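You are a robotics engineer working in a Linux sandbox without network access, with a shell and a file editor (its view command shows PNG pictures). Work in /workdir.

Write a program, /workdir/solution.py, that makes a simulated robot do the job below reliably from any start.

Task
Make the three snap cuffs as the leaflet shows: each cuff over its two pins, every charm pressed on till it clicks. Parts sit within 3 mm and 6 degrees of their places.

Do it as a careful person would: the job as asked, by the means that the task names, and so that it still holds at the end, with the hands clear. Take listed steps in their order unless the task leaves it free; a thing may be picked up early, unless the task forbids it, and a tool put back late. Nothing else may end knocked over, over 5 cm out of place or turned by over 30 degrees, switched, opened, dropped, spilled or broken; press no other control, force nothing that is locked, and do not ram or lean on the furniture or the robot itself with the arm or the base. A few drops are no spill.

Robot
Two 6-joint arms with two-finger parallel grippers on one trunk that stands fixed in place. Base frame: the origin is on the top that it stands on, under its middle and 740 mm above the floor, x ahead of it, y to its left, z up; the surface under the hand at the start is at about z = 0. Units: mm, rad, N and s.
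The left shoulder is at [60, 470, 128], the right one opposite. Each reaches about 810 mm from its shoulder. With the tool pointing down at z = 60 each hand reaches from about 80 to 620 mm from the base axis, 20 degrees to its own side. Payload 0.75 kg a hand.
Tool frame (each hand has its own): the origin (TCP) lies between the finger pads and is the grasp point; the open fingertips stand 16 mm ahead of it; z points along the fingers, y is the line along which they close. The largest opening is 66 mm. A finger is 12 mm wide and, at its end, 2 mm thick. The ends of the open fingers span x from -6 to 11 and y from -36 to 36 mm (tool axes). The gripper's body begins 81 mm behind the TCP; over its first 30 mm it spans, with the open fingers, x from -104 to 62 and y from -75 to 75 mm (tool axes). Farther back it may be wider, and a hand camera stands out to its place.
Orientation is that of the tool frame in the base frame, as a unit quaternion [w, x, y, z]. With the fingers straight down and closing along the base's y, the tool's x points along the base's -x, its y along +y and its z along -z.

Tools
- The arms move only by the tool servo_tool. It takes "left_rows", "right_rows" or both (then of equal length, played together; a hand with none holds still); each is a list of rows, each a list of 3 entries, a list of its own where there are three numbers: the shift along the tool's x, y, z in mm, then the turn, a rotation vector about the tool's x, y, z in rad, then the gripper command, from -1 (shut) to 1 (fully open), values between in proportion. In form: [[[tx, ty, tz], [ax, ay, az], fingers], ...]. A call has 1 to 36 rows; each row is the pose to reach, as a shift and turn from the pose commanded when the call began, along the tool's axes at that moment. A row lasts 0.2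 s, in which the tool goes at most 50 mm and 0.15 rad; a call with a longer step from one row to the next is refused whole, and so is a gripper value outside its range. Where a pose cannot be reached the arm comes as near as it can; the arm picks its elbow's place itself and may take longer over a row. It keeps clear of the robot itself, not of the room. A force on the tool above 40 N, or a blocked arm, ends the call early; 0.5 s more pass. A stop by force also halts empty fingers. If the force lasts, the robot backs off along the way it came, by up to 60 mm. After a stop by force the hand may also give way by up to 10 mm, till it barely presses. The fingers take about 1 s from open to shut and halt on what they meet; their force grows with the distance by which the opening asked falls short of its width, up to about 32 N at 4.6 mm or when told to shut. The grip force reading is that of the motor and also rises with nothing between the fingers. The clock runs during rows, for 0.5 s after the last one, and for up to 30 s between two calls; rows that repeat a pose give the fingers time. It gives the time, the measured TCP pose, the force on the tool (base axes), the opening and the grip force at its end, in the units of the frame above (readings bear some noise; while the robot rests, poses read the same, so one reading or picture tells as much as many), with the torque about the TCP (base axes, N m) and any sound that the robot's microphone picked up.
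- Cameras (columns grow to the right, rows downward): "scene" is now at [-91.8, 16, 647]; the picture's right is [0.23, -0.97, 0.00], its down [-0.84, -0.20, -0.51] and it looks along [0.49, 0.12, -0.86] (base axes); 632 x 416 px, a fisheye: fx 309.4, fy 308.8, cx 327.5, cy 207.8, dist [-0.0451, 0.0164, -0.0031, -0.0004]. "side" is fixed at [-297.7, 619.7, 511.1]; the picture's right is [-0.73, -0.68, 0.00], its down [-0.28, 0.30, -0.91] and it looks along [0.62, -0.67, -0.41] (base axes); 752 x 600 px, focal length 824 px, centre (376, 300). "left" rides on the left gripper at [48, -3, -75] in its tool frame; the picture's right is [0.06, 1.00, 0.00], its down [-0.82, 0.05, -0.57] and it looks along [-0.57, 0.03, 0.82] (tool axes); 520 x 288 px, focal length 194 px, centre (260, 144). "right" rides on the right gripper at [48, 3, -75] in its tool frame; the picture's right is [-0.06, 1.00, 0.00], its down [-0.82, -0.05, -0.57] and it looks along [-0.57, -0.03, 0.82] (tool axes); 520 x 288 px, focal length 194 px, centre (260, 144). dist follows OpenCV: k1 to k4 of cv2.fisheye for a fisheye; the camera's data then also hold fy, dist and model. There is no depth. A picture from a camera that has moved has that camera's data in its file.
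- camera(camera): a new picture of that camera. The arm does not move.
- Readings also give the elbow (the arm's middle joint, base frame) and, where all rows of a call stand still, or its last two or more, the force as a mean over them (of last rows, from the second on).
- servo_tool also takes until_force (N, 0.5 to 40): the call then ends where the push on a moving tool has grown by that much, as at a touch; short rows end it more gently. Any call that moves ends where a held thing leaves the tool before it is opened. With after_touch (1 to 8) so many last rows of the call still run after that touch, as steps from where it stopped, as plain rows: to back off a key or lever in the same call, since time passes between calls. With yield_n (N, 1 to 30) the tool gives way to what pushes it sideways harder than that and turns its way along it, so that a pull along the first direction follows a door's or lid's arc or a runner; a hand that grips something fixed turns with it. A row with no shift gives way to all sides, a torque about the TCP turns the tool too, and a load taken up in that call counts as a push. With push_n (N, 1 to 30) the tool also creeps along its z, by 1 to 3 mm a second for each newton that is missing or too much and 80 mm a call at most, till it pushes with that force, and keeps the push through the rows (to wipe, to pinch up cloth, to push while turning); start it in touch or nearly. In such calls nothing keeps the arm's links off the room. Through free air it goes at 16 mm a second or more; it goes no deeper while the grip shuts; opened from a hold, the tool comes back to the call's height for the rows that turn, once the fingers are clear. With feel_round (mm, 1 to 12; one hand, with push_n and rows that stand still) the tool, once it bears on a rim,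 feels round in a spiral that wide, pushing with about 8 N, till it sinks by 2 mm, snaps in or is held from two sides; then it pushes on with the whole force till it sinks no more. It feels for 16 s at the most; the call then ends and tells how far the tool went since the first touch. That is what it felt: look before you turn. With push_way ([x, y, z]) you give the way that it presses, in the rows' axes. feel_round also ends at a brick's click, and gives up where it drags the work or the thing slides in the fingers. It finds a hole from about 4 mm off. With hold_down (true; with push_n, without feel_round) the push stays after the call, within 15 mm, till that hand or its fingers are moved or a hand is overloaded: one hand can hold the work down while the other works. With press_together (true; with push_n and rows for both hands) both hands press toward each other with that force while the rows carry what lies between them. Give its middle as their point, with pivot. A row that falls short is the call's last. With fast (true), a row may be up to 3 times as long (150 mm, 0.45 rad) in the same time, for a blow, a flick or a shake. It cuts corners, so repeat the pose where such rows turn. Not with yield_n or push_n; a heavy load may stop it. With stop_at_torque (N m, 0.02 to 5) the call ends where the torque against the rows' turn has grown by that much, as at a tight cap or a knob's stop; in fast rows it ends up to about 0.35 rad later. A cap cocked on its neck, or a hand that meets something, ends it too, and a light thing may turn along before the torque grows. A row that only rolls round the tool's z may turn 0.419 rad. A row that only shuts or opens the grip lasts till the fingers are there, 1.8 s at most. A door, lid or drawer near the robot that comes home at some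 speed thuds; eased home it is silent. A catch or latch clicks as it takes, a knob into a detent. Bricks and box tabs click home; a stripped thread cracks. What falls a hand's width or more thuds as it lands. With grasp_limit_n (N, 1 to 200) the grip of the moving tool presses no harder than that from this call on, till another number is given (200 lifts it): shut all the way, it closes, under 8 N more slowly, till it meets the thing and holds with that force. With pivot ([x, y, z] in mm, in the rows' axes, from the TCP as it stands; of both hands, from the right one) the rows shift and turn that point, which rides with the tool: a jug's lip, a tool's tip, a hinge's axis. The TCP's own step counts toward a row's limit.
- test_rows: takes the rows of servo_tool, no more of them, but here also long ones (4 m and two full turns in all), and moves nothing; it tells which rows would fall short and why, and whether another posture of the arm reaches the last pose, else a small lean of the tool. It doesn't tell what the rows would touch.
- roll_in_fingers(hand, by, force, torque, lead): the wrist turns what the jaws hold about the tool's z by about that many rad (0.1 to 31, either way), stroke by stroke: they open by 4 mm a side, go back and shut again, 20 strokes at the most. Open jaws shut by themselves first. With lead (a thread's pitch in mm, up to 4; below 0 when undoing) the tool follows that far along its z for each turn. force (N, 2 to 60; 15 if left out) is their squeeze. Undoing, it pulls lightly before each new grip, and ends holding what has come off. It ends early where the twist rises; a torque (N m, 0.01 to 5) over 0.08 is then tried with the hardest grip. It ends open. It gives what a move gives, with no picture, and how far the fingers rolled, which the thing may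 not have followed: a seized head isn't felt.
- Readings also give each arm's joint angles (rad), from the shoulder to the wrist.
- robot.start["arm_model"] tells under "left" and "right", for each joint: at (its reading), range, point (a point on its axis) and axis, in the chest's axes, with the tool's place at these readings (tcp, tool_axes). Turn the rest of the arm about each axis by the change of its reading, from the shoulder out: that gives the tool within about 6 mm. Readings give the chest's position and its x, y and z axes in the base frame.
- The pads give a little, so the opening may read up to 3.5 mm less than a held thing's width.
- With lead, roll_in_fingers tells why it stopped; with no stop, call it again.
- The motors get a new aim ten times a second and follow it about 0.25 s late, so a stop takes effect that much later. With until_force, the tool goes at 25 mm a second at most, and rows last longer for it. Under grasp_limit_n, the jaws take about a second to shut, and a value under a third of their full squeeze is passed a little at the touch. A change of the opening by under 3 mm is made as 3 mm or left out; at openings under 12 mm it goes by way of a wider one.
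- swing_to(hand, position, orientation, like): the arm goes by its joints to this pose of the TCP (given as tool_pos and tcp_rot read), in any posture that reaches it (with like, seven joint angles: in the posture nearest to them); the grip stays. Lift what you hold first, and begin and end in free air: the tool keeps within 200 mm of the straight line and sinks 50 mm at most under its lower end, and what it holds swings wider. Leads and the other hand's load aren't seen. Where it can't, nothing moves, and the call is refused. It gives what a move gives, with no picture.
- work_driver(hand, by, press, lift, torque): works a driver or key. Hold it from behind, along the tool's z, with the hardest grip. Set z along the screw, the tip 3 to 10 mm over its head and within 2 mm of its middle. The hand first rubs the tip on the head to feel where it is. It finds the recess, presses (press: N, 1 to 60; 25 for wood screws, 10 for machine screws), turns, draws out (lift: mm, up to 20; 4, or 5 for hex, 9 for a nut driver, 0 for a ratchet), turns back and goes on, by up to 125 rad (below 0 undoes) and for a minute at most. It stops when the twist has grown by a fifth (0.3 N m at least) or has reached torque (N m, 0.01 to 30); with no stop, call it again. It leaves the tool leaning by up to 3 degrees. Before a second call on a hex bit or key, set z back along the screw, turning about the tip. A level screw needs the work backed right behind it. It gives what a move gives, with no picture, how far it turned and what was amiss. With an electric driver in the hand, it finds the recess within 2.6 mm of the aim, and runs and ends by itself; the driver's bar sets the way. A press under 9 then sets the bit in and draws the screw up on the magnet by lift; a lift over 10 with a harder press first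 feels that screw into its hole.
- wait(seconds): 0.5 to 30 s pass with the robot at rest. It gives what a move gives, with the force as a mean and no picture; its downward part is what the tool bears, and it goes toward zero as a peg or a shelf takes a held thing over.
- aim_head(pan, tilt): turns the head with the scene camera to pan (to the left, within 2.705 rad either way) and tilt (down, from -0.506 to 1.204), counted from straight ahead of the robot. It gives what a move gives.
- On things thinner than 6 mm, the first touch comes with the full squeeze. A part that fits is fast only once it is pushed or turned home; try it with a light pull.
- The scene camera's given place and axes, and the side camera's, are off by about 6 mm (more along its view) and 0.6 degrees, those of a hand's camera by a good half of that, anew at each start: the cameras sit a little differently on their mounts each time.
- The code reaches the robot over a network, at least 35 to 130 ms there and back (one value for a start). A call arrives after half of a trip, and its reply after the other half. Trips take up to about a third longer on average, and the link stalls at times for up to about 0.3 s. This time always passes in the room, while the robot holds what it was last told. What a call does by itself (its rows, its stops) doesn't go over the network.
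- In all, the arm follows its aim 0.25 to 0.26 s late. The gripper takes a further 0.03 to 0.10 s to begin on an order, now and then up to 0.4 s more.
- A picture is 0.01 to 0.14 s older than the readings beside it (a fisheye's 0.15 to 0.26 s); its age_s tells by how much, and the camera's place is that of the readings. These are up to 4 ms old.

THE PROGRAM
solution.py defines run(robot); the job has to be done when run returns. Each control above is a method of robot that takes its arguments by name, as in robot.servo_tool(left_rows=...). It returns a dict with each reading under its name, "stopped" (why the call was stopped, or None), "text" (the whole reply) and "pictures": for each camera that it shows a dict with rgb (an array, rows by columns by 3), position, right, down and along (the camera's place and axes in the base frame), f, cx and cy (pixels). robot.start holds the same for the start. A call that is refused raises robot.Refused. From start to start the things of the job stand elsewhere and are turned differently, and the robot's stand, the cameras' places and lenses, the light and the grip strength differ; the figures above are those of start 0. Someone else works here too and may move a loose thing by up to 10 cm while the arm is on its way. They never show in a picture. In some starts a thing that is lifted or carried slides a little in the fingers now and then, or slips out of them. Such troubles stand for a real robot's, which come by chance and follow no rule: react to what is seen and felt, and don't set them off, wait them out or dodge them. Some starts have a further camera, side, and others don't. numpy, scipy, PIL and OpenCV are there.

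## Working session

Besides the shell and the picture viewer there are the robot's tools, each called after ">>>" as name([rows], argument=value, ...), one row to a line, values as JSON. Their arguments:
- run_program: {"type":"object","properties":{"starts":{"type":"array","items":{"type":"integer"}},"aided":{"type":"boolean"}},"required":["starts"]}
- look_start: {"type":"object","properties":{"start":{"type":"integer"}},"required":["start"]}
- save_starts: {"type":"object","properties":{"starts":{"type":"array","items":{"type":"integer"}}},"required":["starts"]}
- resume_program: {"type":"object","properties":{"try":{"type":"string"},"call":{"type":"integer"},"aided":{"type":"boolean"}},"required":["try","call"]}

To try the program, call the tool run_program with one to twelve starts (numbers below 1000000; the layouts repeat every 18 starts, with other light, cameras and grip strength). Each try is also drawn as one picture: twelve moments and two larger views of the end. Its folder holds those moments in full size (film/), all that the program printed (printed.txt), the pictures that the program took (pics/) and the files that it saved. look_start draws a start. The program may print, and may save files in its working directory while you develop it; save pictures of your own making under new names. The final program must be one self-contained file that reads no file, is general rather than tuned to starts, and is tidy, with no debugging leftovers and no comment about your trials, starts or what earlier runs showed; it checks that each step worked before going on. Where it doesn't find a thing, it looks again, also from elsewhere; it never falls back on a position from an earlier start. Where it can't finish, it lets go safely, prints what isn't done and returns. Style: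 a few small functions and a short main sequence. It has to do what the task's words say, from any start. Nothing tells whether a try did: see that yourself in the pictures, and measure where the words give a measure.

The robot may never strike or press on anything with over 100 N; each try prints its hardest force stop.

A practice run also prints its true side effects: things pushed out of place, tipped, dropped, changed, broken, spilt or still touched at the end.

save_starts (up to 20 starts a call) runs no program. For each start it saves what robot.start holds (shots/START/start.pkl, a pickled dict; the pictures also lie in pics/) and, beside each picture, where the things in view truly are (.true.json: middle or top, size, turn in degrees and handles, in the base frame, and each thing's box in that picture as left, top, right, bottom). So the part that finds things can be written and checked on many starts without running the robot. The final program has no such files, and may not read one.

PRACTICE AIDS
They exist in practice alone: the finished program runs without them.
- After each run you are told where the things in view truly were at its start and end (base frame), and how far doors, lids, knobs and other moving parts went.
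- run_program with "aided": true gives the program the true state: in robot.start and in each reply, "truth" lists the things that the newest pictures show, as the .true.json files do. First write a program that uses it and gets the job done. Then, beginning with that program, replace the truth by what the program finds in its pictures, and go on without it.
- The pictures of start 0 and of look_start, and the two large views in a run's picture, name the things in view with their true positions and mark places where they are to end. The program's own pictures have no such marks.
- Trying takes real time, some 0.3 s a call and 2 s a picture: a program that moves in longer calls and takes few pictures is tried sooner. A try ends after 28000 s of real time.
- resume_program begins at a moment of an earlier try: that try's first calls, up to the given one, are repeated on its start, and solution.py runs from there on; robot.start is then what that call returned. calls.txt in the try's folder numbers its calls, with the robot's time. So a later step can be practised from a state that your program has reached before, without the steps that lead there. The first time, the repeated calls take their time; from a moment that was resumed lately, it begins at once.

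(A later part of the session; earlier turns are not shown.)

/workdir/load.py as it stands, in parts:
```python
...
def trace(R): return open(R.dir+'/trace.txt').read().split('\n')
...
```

>>> run_program(starts=[0,4,14,7,9,16], aided=true)

```text
start 0: the program ran to its end; ended at 977 s after 703 calls; force stops 0; side effects: none; picture: runs/023_start0/film.png
truly, at the start (base frame, mm): brown leather cuff middle [356.0, 185.0, 20.0], turned 19.0 degrees; black leather cuff middle [328.0, 265.0, 20.0], turned 19.0 degrees; beige leather cuff middle [342.0, 225.0, 20.0], turned 19.0 degrees; teal snap charm middle [324.0, 4.0, 19.0], turned 10.0 degrees; yellow snap charm middle [164.0, -53.0, 7.0], turned -123.0 degrees; teal snap charm middle [438.0, -206.0, 7.0], turned -95.0 degrees; red snap charm middle [348.0, -277.0, 15.0], turned -75.0 degrees; white snap charm middle [299.0, -130.0, 13.0], turned -133.0 degrees; white snap charm middle [157.0, -115.0, 7.0], turned 87.0 degrees; red snap charm middle [183.0, 37.0, 7.0], turned -165.0 degrees; purple snap charm middle [281.0, 15.0, 19.0], turned 57.0 degrees; green snap charm middle [458.0, -375.0, 7.0], turned 90.0 degrees; purple snap charm middle [321.0, -405.0, 7.0], turned -180.0 degrees; charm board middle [279.0, -251.0, 7.0], turned -96.0 degrees; cuff leaflet middle [576.0, 95.0, 133.0], turned -89.0 degrees; cuff rest middle [342.0, 225.0, 8.0], turned -71.0 degrees
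truly, at the end (base frame, mm): brown leather cuff middle [351.0, -11.0, 24.0], turned -90.0 degrees; black leather cuff middle [305.0, -10.0, 24.0], turned -90.0 degrees; beige leather cuff middle [259.0, -11.0, 24.0], turned -90.0 degrees; teal snap charm middle [351.0, -45.0, 31.0], turned -64.0 degrees; yellow snap charm middle [351.0, -11.0, 31.0], turned -140.0 degrees; teal snap charm middle [351.0, 23.0, 31.0], turned -72.0 degrees; red snap charm middle [305.0, 41.0, 31.0], turned -61.0 degrees; white snap charm middle [305.0, 7.0, 31.0], turned -121.0 degrees; white snap charm middle [305.0, -27.0, 31.0], turned 104.0 degrees; red snap charm middle [305.0, -61.0, 31.0], turned 178.0 degrees; purple snap charm middle [259.0, -45.0, 31.0], turned -24.0 degrees; green snap charm middle [259.0, -11.0, 31.0], turned 142.0 degrees; purple snap charm middle [259.0, 23.0, 31.0], turned -127.0 degrees; red letter bead middle [291.0, 502.0, 15.0], turned -90.0 degrees; blue letter bead middle [291.0, 426.0, 15.0], turned -90.0 degrees; purple letter bead middle [253.0, 464.0, 15.0], turned -90.0 degrees
All three cuffs are made.
calls 703 tests 140 clock 976.5 cpu 24 snaps 10

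start 4: the program ran to its end; ended at 1153 s after 928 calls; force stops 0; side effects: none; picture: runs/023_start4/film.png
truly, at the start (base frame, mm): brown leather cuff middle [324.0, 172.0, 20.0], turned -16.0 degrees; black leather cuff middle [347.0, 252.0, 20.0], turned -16.0 degrees; beige leather cuff middle [336.0, 212.0, 20.0], turned -16.0 degrees; teal snap charm middle [407.0, -18.0, 7.0], turned -116.0 degrees; yellow snap charm middle [179.0, -102.0, 7.0], turned -38.0 degrees; teal snap charm middle [328.0, -213.0, 7.0], turned -71.0 degrees; white snap charm middle [68.0, -265.0, 7.0], turned -63.0 degrees; white snap charm middle [395.0, -201.0, 7.0], turned 42.0 degrees; red snap charm middle [195.0, 14.0, 7.0], turned -177.0 degrees; purple snap charm middle [384.0, -366.0, 7.0], turned -64.0 degrees; green snap charm middle [265.0, -146.0, 15.0], turned 96.0 degrees; purple snap charm middle [211.0, -15.0, 7.0], turned 48.0 degrees; cuff rest middle [336.0, 212.0, 8.0], turned -106.0 degrees; charm board middle [206.0, -221.0, 7.0], turned -78.0 degrees; orange letter bead middle [329.0, 388.0, 15.0], turned -90.0 degrees; yellow letter bead middle [367.0, 388.0, 15.0], turned -90.0 degrees
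truly, at the end (base frame, mm): brown leather cuff middle [350.0, -10.0, 24.0], turned -90.0 degrees; black leather cuff middle [305.0, -10.0, 24.0], turned -90.0 degrees; beige leather cuff middle [258.0, -11.0, 24.0], turned -90.0 degrees; teal snap charm middle [350.0, 24.0, 31.0], turned -106.0 degrees; yellow snap charm middle [350.0, -10.0, 31.0], turned -47.0 degrees; teal snap charm middle [350.0, -44.0, 31.0], turned -77.0 degrees; red snap charm middle [304.0, 41.0, 31.0], turned -131.0 degrees; white snap charm middle [305.0, -27.0, 31.0], turned -148.0 degrees; white snap charm middle [305.0, 7.0, 31.0], turned 67.0 degrees; red snap charm middle [305.0, -61.0, 31.0], turned 164.0 degrees; purple snap charm middle [258.0, -45.0, 31.0], turned -12.0 degrees; green snap charm middle [258.0, -11.0, 31.0], turned 83.0 degrees; purple snap charm middle [258.0, 23.0, 31.0], turned -38.0 degrees; teal round bead middle [291.0, 464.0, 15.0], turned 90.0 degrees; white round bead middle [329.0, 464.0, 15.0], turned 90.0 degrees; red letter bead middle [291.0, 502.0, 15.0], turned -90.0 degrees
Trouble: a charm could not be gripped
All three cuffs are made.
calls 928 tests 233 clock 1153.2 cpu 27 snaps 10

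start 14: the program ran to its end; ended at 989 s after 665 calls; force stops 0; side effects: none; picture: runs/023_start14/film.png
truly, at the start (base frame, mm): brown leather cuff middle [228.0, 192.0, 20.0], turned -10.0 degrees; black leather cuff middle [243.0, 275.0, 20.0], turned -10.0 degrees; beige leather cuff middle [236.0, 233.0, 20.0], turned -10.0 degrees; teal snap charm middle [431.0, -355.0, 7.0], turned 50.0 degrees; yellow snap charm middle [178.0, -234.0, 7.0], turned -46.0 degrees; teal snap charm middle [397.0, -129.0, 7.0], turned 69.0 degrees; red snap charm middle [177.0, -125.0, 7.0], turned 101.0 degrees; white snap charm middle [469.0, -209.0, 7.0], turned -106.0 degrees; white snap charm middle [308.0, -225.0, 18.0], turned 38.0 degrees; red snap charm middle [255.0, -236.0, 15.0], turned -165.0 degrees; purple snap charm middle [481.0, -254.0, 7.0], turned 10.0 degrees; green snap charm middle [148.0, -305.0, 7.0], turned 109.0 degrees; purple snap charm middle [326.0, -389.0, 7.0], turned 92.0 degrees; black round bead middle [367.0, 502.0, 15.0], turned 90.0 degrees; pink letter bead middle [367.0, 426.0, 15.0], turned -90.0 degrees; white round bead middle [329.0, 464.0, 15.0], turned 90.0 degrees
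truly, at the end (base frame, mm): brown leather cuff middle [352.0, -10.0, 24.0], turned -90.0 degrees; black leather cuff middle [305.0, -10.0, 24.0], turned -90.0 degrees; beige leather cuff middle [258.0, -11.0, 24.0], turned -90.0 degrees; teal snap charm middle [352.0, 24.0, 31.0], turned 105.0 degrees; yellow snap charm middle [352.0, -10.0, 31.0], turned -49.0 degrees; teal snap charm middle [352.0, -44.0, 31.0], turned 78.0 degrees; red snap charm middle [305.0, -61.0, 31.0], turned 90.0 degrees; white snap charm middle [305.0, 7.0, 31.0], turned -121.0 degrees; white snap charm middle [305.0, -27.0, 31.0], turned 53.0 degrees; red snap charm middle [305.0, 41.0, 31.0], turned -102.0 degrees; purple snap charm middle [258.0, 23.0, 31.0], turned 66.0 degrees; green snap charm middle [258.0, -11.0, 31.0], turned 108.0 degrees; purple snap charm middle [258.0, -45.0, 31.0], turned 140.0 degrees; teal round bead middle [291.0, 464.0, 15.0], turned 90.0 degrees; red letter bead middle [291.0, 502.0, 15.0], turned -90.0 degrees; white round bead middle [329.0, 464.0, 15.0], turned 90.0 degrees
Trouble: a charm could not be gripped
All three cuffs are made.
calls 665 tests 98 clock 988.8 cpu 23 snaps 10

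start 7: the program ran to its end; ended at 1541 s after 1540 calls; force stops 0; side effects: none; picture: runs/023_start7/film.png
truly, at the start (base frame, mm): brown leather cuff middle [297.0, 181.0, 20.0], turned -20.0 degrees; black leather cuff middle [325.0, 260.0, 20.0], turned -20.0 degrees; beige leather cuff middle [311.0, 220.0, 20.0], turned -20.0 degrees; teal snap charm middle [323.0, -370.0, 7.0], turned -2.0 degrees; yellow snap charm middle [490.0, -306.0, 7.0], turned 83.0 degrees; teal snap charm middle [103.0, 24.0, 7.0], turned 53.0 degrees; red snap charm middle [325.0, -138.0, 7.0], turned 134.0 degrees; white snap charm middle [437.0, -116.0, 7.0], turned -18.0 degrees; white snap charm middle [179.0, -78.0, 7.0], turned -70.0 degrees; red snap charm middle [67.0, -132.0, 7.0], turned 48.0 degrees; purple snap charm middle [416.0, 76.0, 7.0], turned 118.0 degrees; green snap charm middle [429.0, -196.0, 7.0], turned -11.0 degrees; purple snap charm middle [460.0, 10.0, 7.0], turned -74.0 degrees; charm board middle [328.0, -250.0, 7.0], turned -86.0 degrees; cuff rest middle [311.0, 220.0, 8.0], turned -110.0 degrees; cuff leaflet middle [625.0, 10.0, 133.0], turned -80.0 degrees
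truly, at the end (base frame, mm): brown leather cuff middle [351.0, -10.0, 24.0], turned -90.0 degrees; black leather cuff middle [305.0, -10.0, 24.0], turned -90.0 degrees; beige leather cuff middle [259.0, -11.0, 24.0], turned -90.0 degrees; teal snap charm middle [351.0, 24.0, 31.0], turned 36.0 degrees; yellow snap charm middle [351.0, -10.0, 31.0], turned 100.0 degrees; teal snap charm middle [351.0, -44.0, 31.0], turned 131.0 degrees; red snap charm middle [305.0, 41.0, 31.0], turned 1.0 degrees; white snap charm middle [305.0, 7.0, 31.0], turned 1.0 degrees; white snap charm middle [305.0, -27.0, 31.0], turned -81.0 degrees; red snap charm middle [305.0, -61.0, 31.0], turned -41.0 degrees; purple snap charm middle [259.0, -45.0, 31.0], turned 95.0 degrees; green snap charm middle [210.0, -192.0, 9.0], turned 15.0 degrees; purple snap charm middle [259.0, 23.0, 31.0], turned -57.0 degrees; blue letter bead middle [291.0, 426.0, 15.0], turned -90.0 degrees; red letter bead middle [291.0, 502.0, 15.0], turned -90.0 degrees; pink letter bead middle [367.0, 426.0, 15.0], turned -90.0 degrees
Trouble: no yellow charm was found
Trouble: a charm slipped out
Trouble: no green charm was found
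Trouble: no green charm was found
Trouble: no green charm was found
Trouble: no green charm was found
Not done: the green charm on the beige cuff
calls 1540 tests 644 clock 1540.8 cpu 46 snaps 9

start 9: the program ran to its end; ended at 2318 s after 2263 calls; force stops 0; side effects: none; picture: runs/023_start9/film.png
truly, at the start (base frame, mm): brown leather cuff middle [292.0, 197.0, 20.0], turned -5.0 degrees; black leather cuff middle [299.0, 280.0, 20.0], turned -5.0 degrees; beige leather cuff middle [296.0, 238.0, 20.0], turned -5.0 degrees; teal snap charm middle [425.0, -6.0, 7.0], turned -48.0 degrees; yellow snap charm middle [158.0, -124.0, 7.0], turned 122.0 degrees; teal snap charm middle [498.0, -161.0, 7.0], turned 83.0 degrees; red snap charm middle [288.0, -156.0, 7.0], turned 77.0 degrees; white snap charm middle [216.0, 66.0, 7.0], turned -157.0 degrees; white snap charm middle [401.0, -111.0, 7.0], turned -19.0 degrees; red snap charm middle [370.0, 14.0, 19.0], turned 138.0 degrees; purple snap charm middle [424.0, -261.0, 7.0], turned 38.0 degrees; green snap charm middle [160.0, -307.0, 7.0], turned 132.0 degrees; purple snap charm middle [173.0, -358.0, 7.0], turned 168.0 degrees; cuff rest middle [296.0, 238.0, 8.0], turned -95.0 degrees; cuff leaflet middle [588.0, 112.0, 133.0], turned -80.0 degrees; charm board middle [310.0, -245.0, 7.0], turned -90.0 degrees
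truly, at the end (base frame, mm): brown leather cuff middle [351.0, -9.0, 24.0], turned -90.0 degrees; black leather cuff middle [306.0, -11.0, 24.0], turned -90.0 degrees; beige leather cuff middle [260.0, -11.0, 24.0], turned -90.0 degrees; teal snap charm middle [351.0, -43.0, 31.0], turned -50.0 degrees; yellow snap charm middle [351.0, -9.0, 31.0], turned 132.0 degrees; teal snap charm middle [351.0, 25.0, 31.0], turned 161.0 degrees; red snap charm middle [180.0, -246.0, 7.0], turned 148.0 degrees; white snap charm middle [306.0, -28.0, 31.0], turned -107.0 degrees; white snap charm middle [306.0, 6.0, 31.0], turned -13.0 degrees; red snap charm middle [306.0, -62.0, 31.0], turned -110.0 degrees; purple snap charm middle [260.0, -45.0, 31.0], turned 78.0 degrees; green snap charm middle [260.0, -11.0, 32.0], turned 170.0 degrees; purple snap charm middle [259.0, 23.0, 31.0], turned -129.0 degrees; teal round bead middle [291.0, 464.0, 15.0], turned 90.0 degrees; red letter bead middle [291.0, 502.0, 15.0], turned -90.0 degrees; white round bead middle [329.0, 464.0, 15.0], turned 90.0 degrees
Trouble: no white charm was found
Trouble: no red charm was found
Trouble: no red charm was found
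Trouble: no red charm was found
Trouble: no red charm was found
Trouble: no green charm was found
Trouble: no green charm was found
Trouble: no green charm was found
Trouble: no green charm was found
Not done: the red charm on the black cuff, the green charm on the beige cuff
calls 2263 tests 936 clock 2317.6 cpu 71 snaps 8

start 16: the program ran to its end; ended at 1059 s after 1129 calls; force stops 0; side effects: none; picture: runs/023_start16/film.png
truly, at the start (base frame, mm): brown leather cuff middle [274.0, 135.0, 20.0], turned -4.0 degrees; black leather cuff middle [280.0, 219.0, 20.0], turned -4.0 degrees; beige leather cuff middle [277.0, 177.0, 20.0], turned -4.0 degrees; teal snap charm middle [305.0, -404.0, 7.0], turned 52.0 degrees; yellow snap charm middle [330.0, -183.0, 7.0], turned 7.0 degrees; teal snap charm middle [135.0, -88.0, 7.0], turned 99.0 degrees; red snap charm middle [531.0, -260.0, 7.0], turned 68.0 degrees; white snap charm middle [123.0, -273.0, 7.0], turned 65.0 degrees; white snap charm middle [400.0, -75.0, 7.0], turned -124.0 degrees; red snap charm middle [337.0, -140.0, 7.0], turned -33.0 degrees; purple snap charm middle [332.0, -380.0, 7.0], turned -140.0 degrees; green snap charm middle [391.0, -191.0, 7.0], turned -45.0 degrees; purple snap charm middle [67.0, -329.0, 7.0], turned -150.0 degrees; cuff rest middle [277.0, 177.0, 8.0], turned -94.0 degrees; cuff leaflet middle [570.0, 37.0, 133.0], turned -77.0 degrees; charm board middle [260.0, -295.0, 7.0], turned -90.0 degrees
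truly, at the end (base frame, mm): brown leather cuff middle [301.0, -61.0, 24.0], turned -90.0 degrees; black leather cuff middle [256.0, -60.0, 24.0], turned -90.0 degrees; beige leather cuff middle [209.0, -61.0, 24.0], turned -90.0 degrees; teal snap charm middle [301.0, -27.0, 31.0], turned 98.0 degrees; yellow snap charm middle [301.0, -61.0, 31.0], turned 102.0 degrees; teal snap charm middle [301.0, -95.0, 31.0], turned 67.0 degrees; red snap charm middle [256.0, -9.0, 31.0], turned -174.0 degrees; white snap charm middle [256.0, -77.0, 31.0], turned 56.0 degrees; white snap charm middle [256.0, -43.0, 31.0], turned -94.0 degrees; red snap charm middle [256.0, -111.0, 31.0], turned 22.0 degrees; purple snap charm middle [326.0, -372.0, 7.0], turned -143.0 degrees; green snap charm middle [209.0, -61.0, 31.0], turned -14.0 degrees; purple snap charm middle [209.0, -95.0, 31.0], turned 72.0 degrees; black round bead middle [317.0, 452.0, 15.0], turned 90.0 degrees; black round bead middle [279.0, 452.0, 15.0], turned 90.0 degrees; white round bead middle [279.0, 414.0, 15.0], turned 90.0 degrees
Trouble: no room to put a charm down
Trouble: no room to put a charm down
Trouble: no room to put a charm down
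Trouble: no room to put a charm down
Not done: the purple charm on the beige cuff
calls 1129 tests 516 clock 1059.0 cpu 45 snaps 9
```

```bash
cd /workdir; cat > tr.sh <<'E'
#!/bin/bash
# tr.sh run from to
awk -v a=$2 -v b=$3 '$1>=a && $1<=b' /workdir/runs/$1/trace.txt | grep -v -E "^ *[0-9]+ +[0-9]+ +test " | sed -E -e 's/^ *([0-9]+) +[0-9]+ +/\1 /' -e 's/  +/ /g' -e 's/ y-?0\.0//g' -e 's/ F \[.*//' -e 's/ arr//g'| grep -v -E "${4:-XXXX}" | cut -c1-${5:-140}
E
chmod +x tr.sh; for s in 4 14 7 9 16; do echo $s $(grep -E "turn_over  |set_charm !!" runs/023_start$s/trace.txt | awk '{printf "%s:%s ",$1,substr($3,1,4)}'); done
```

```text
4 153:set_ 839:turn
14 249:set_
7 534:set_ 906:set_ 953:turn 1125:set_ 1220:set_ 1323:set_ 1413:turn 1497:set_
9 495:turn 886:turn 1047:set_ 1231:set_ 1341:set_ 1521:set_ 1726:set_ 1811:set_ 1900:set_ 2040:set_ 2219:set_
16 697:turn 750:set_ 788:turn 849:set_ 887:turn 939:set_ 1065:turn 1121:set_
```

```bash
cd /workdir; ./tr.sh 023_start4 125 153; echo; ./tr.sh 023_start14 220 249;  echo; ./tr.sh 023_start7 953 1040 "settle|grip ->"
```

```text
125 move T(262.3 -7.4 16.0 y90.4 t2) miss [ 0.5 0.7 -1.6 0.1 0. -0. ]
126 move T(261.7 -8.1 17.6 y90.4 t2) miss [-0. 0. -0.2 0.1 0.1 0.2]
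127 grip -> 36 35.90
129 rings -> v129 beige T(261.6 -8.6 19.5 y-89.9 t0) [-0.4 -0.6 -0.5 -0.2 0. 0.1] 1.00
131 move T(300.0 470.0 260.0 y180.0 t0) miss [ 3. -0.5 5.4 1.1 -0.9 -0.2]
134 survey -> v134 T(308.0 -8.0 0.0 t0) (70,-264,0.0) (180,-100,0.0) (198,16,0.0) (216,-10,0.0) (254,104,0.3) (262,176,0.3) (272,-24,0.1) (2
134 set_charm brown 0
134 fetch teal
134 inspect [ 334. -212. 12.]
136 move T(336.9 -209.3 57.0 y-136.7 t0) miss [-0. 4.5 1. 0.7 0.3 0. ]
136 approach -> R yaw 43 (0) lean 0
137 spot -> v137 [[-4. 1. 0.]] [0.88]
140 spot -> v140 [[0. 1. 0.]] [0.93]
143 spot -> v143 [[1. 0. 0.]] [0.95]
143 rim -> [v137 v140 v143] T(330.6 -210.3 9.7 y0.1 t6) [ 0.6 0.7 -2.3] 0.94
143 inspect -> Charm(teal T(330.6 -210.3 9.5 t0) n3) TRUE teal [328.0, -213.0, 7.0] t0
143 fetch -> Charm(teal T(330.6 -210.3 9.5 t0) n3)
143 pick Charm(teal T(330.6 -210.3 9.5 t0) n3)
145 approach -> R yaw 44 (0) lean 0
146 grip -> 32 31.60
146 close_on R T(330.6 -210.3 9.5 t0)
147 spot -> v147 [] []
150 approach -> R yaw 14 (-30) lean 0
151 grip -> 32 31.60
151 close_on R T(330.6 -210.3 9.5 t0)
152 spot -> v152 [] []
153 pick !! Trouble('a charm could not be gripped')
153 set_charm !! Trouble('a charm could not be gripped')
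153 let_go 

220 >> heard: snap
221 move T(362.7 -17.6 29.0 y-123.9 t0) miss [ 0.2 -0.2 -0.8 0.1 -0.1 -0. ]
221 press -> True 30.7:-0 30.7:-2 30.3:6 30.2:9 30.2:8 30.0:10 29.9:16 29.0:16 29.8:-3 dxy [ 0.2 -0.6 -1.7 0.2 -0.2 0.1]
222 grip -> 30 30.10
223 insert -> True
223 set_charm brown 2
223 fetch teal
223 inspect [ 450. -372. 12.]
225 approach -> R yaw 14 (0) lean 0
226 spot -> v226 [[-8. 9. 0.]] [1.00]
229 spot -> v229 [[0. 0. 0.]] [1.00]
231 move T(459.3 -415.4 54.0 y-165.9 t0) miss [ 1.8 -1.5 4.1 -0.4 -0.4 0.2]
232 spot -> v232 [[ 0. -1. 0.]] [0.95]
232 rim -> [v226 v229 v232] T(442.3 -363.0 11.4 t2) [ 0.3 -0. -0.6] 0.98
232 inspect -> Charm(teal T(442.3 -363.0 9.5 t0) n3) TRUE teal [431.0, -355.0, 7.0] t0
232 fetch -> Charm(teal T(442.3 -363.0 9.5 t0) n3)
232 pick Charm(teal T(442.3 -363.0 9.5 t0) n3)
234 approach -> R yaw 16 (0) lean -12
235 grip -> 32 33.20
235 close_on R T(442.3 -363.0 9.5 t0)
236 spot -> v236 [[1. 0. 0.]] [0.92]
236 rim -> [v236] T(443.0 -362.9 9.5 t1) [-0.3 0.1 0. ] 0.94
240 settle -> [ 0.5 -0.1 0.1 -0.1 -0.1 0. ]
241 move T(443.3 -362.8 4.6 y-164.4 t12) miss [-0.2 -0.4 -0.9 -0.3 0.1 0.4]
241 settle -> [-0.2 -0.4 -0.9 -0.3 0.1 0.4]
242 grip -> 0 0.00
243 grip -> 32 31.90
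246 approach -> R yaw -14 (-30) lean -12
247 grip -> 32 31.90
247 close_on R T(442.3 -363.0 9.5 t0)
248 spot -> v248 [] []
249 pick !! Trouble('a charm could not be gripped')
249 set_charm !! Trouble('a charm could not be gripped')
249 let_go 

953 spot -> v953 [[ 0. -1. 0.]] [1.00]
953 rim -> [v947 v950 v953] T(333.1 -128.4 9.5 y-0.1 t5) [ 0.1 0.6 -2.5] 0.94
953 inspect -> Charm(upside down T(333.1 -128.4 9.5 t0) n3) TRUE red [334.0, -139.0, 7.0] t180
953 turn_over Charm(upside down T(333.1 -128.4 9.5 t0) n3)
953 pick Charm(upside down T(333.1 -128.4 9.5 t0) n3)
955 approach -> R yaw 96 (45) lean 0
956 close_on R T(333.1 -128.4 9.5 t0)
957 spot -> v957 [[0. 0. 0.]] [1.00]
957 rim -> [v957] T(333.0 -128.0 9.5 t0) [-0.1 0.4 0. ] 1.00
961 move T(333.0 -128.0 4.5 y-83.6 t0) miss [ 1.4 -0.5 0.7 -0. -0.3 -0. ]
964 close_on -> T(0.2 0.0 -5.4 y-83.6 t0)
965 pick -> [R T(0.2 0.0 -5.4 y-83.6 t0)]
965 stage R T(0.2 0.0 -5.4 y-83.6 t0) [39 -46]
967 approach -> R yaw 108 (45) lean -0
967 set_down R T(0.2 0.0 -5.4 y-83.6 t0) [ 206. -184. 6.]
969 move T(205.9 -183.8 2.6 y-72.0 t0) miss [-0.5 -0.8 -1.1 -0.1 0.1 0.1]
970 move T(206.4 -183.0 3.8 y-72.1 t0) miss [ 0.1 -0.3 -0.1 -0.2 -0. 0. ]
972 stage -> [Charm(None T(206.0 -184.0 9.5 t0) n0) 107.96]
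973 >> right hand out of reach, approached as far as the arm can: row 10 (row 10: the arm would meet the robot's body; short by
973 close_on R T(206.0 -184.0 9.5 t0)
974 spot -> v974 [[1. 2. 0.]] [1.00]
974 rim -> [v974] T(207.1 -182.6 9.5 t0) [ 0.1 -0.6 -0. ] 0.94
975 >> right hand out of reach, approached as far as the arm can: row 1 (row 1: the arm would meet the robot's body; short by 1
975 move T(205.1 -176.3 14.1 y-72.0 t39) miss [ 4.2 -6.9 -9. -2.2 -2. -0.1]
976 >> right hand out of reach, approached as far as the arm can: row 1 (row 1: the arm would meet the robot's body; short by 2
976 move T(205.1 -176.3 14.1 y-72.0 t39) miss [ 4.2 -7.1 -8.9 -2.2 -2. -0.1]
977 move T(207.4 -183.5 4.8 y-72.0 t39) miss [ 0.3 -3. -0.2 0.1 0.5 -0.1]
981 close_on -> T(1.3 -0.0 -4.8 y-76.0 t39)
982 move T(208.3 -184.3 19.0 y-72.2 t39) miss [ 0.3 3.9 3.4 1.3 -0.2 0.2]
982 set_down R T(1.3 -0.0 -4.8 y-76.0 t39) [ 207.7 -182.4 9.5] 28
984 move T(207.4 -181.6 5.9 y-72.0 t46) miss [-0.1 -0.6 -2.2 -0.3 -0. 0.2]
985 move T(207.5 -181.0 8.1 y-72.2 t46) miss [ 0.1 0.1 0. 0.1 -0.2 0.2]
988 spot -> v988 [] []
994 set_down R T(1.9 0.3 -3.9 y-75.9 t39) [ 207.4 -182.1 6. ] 28
996 move T(207.4 -181.4 3.5 y-72.0 t46) miss [-1.1 -2.3 -5.6 -1. 0.3 0.3]
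997 move T(208.5 -179.0 9.1 y-71.7 t47) miss [ 0. -0.1 -0.2 -0. 0. -0.1]
1000 spot -> v1000 [[ 3. -2. 0.]] [0.84]
1002 turn_over -> Charm(None T(208.0 -179.8 9.5 t0) n0)
1002 inspect [ 208. -179.8 9.5] 30
1004 approach -> R yaw 63 (0) lean 0
1005 spot -> v1005 [[ 3. -3. 0.]] [1.00]
1008 spot -> v1008 [[0. 1. 0.]] [1.00]
1011 spot -> v1011 [[-1. 0. 0.]] [1.00]
1011 rim -> [v1005 v1008 v1011] T(210.2 -182.6 10.1 t1) [-0.8 0.2 0.6] 1.00
1011 inspect -> Charm(red T(210.2 -182.6 9.5 t0) n3) TRUE red [209.0, -191.0, 7.0] t0
1011 fetch -> Charm(red T(210.2 -182.6 9.5 t0) n3)
1011 pick Charm(red T(210.2 -182.6 9.5 t0) n3)
1013 approach -> R yaw 62 (0) lean -12
1014 close_on R T(210.2 -182.6 9.5 t0)
1015 spot -> v1015 [[0. 0. 0.]] [1.00]
1015 rim -> [v1015] T(210.1 -182.2 9.5 t0) [-0.1 0.4 0. ] 1.00
1017 move T(210.3 -182.0 4.5 y-117.6 t12) miss [-0.3 -0.1 0.4 -0. 0.1 -0.3]
1018 close_on -> T(-0.7 -0.0 -5.4 y-116.8 t12)
1019 pick -> [R T(-0.7 -0.0 -5.4 y-116.8 t12)]
1019 insert R T(-0.7 -0.0 -5.4 y-116.8 t12) black 3
1021 approach -> R yaw 65 (0) lean -12
1022 rings -> v1022 black T(301.7 0.4 20.0 y91.5 t0) [-0.3 0.4 0. 0. -0. 0. ] 0.93
1029 move T(300.5 51.9 27.1 y-114.8 t12) miss [-0.8 -1.3 -2.5 -0.4 0.2 0. ]
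1037 >> heard: snap
1038 move T(300.3 51.8 28.6 y-114.8 t12) miss [-0.2 -0.5 -0.4 -0.1 0.1 0. ]
1038 press -> True 29.6:0 29.6:1 29.5:2 29.4:6 29.5:10 29.4:12 29.4:12 29.2:15 28.6:13 28.9:-1 dxy [-1. -1.3 -1. -0.2 0.3 0. ]
1040 insert -> True
1040 set_charm beige 0
1040 fetch purple
1040 inspect [416. 88. 12.]
```

```bash
cd /workdir; ls; wc -l src/*.py; cat mk; cat tr.sh; ls runs | tail -20
```

```text
__pycache__
cal7.pkl
cal7b.pkl
charms7.pkl
dev.py
e1.py
e2.py
e3.py
e4.py
e5.py
e6.py
e7.py
ed.py
jig7.pkl
jig7b.pkl
lib0.py
load.py
mk
mkcharms.py
mont.py
mount.pkl
mounts7.pkl
pics
replay.py
runs
shots
solution.py
src
src_old1
start0
t.py
tr.sh
v
vis.py
zoom.py
   61 src/a_base.py
  207 src/b_vision.py
  220 src/c_arm.py
   64 src/d_calibrate.py
   97 src/dbg.py
   98 src/e_charmvision.py
  106 src/f_table.py
   72 src/g_cuffs.py
  222 src/h_charms.py
   56 src/i_main.py
   14 src/x1.py
   12 src/x2.py
   10 src/x3.py
   27 src/x4.py
   47 src/x5.py
   57 src/x6.py
 1370 total
#!/bin/bash
cd /workdir; cat src/[a-i]_*.py src/dbg.py "$@" > solution.py; python -m py_compile solution.py
#!/bin/bash
# tr.sh run from to
awk -v a=$2 -v b=$3 '$1>=a && $1<=b' /workdir/runs/$1/trace.txt | grep -v -E "^ *[0-9]+ +[0-9]+ +test " | sed -E -e 's/^ *([0-9]+) +[0-9]+ +/\1 /' -e 's/  +/ /g' -e 's/ y-?0\.0//g' -e 's/ F \[.*//' -e 's/ arr//g'| grep -v -E "${4:-XXXX}" | cut -c1-${5:-140}
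011_start3
012_start0
013_start4
014_start4
015_start4
016_start4
017_start4
018_start4
019_start4
020_start4
021_start4
022_start0
022_start14
022_start4
023_start0
023_start14
023_start16
023_start4
023_start7
023_start9
```

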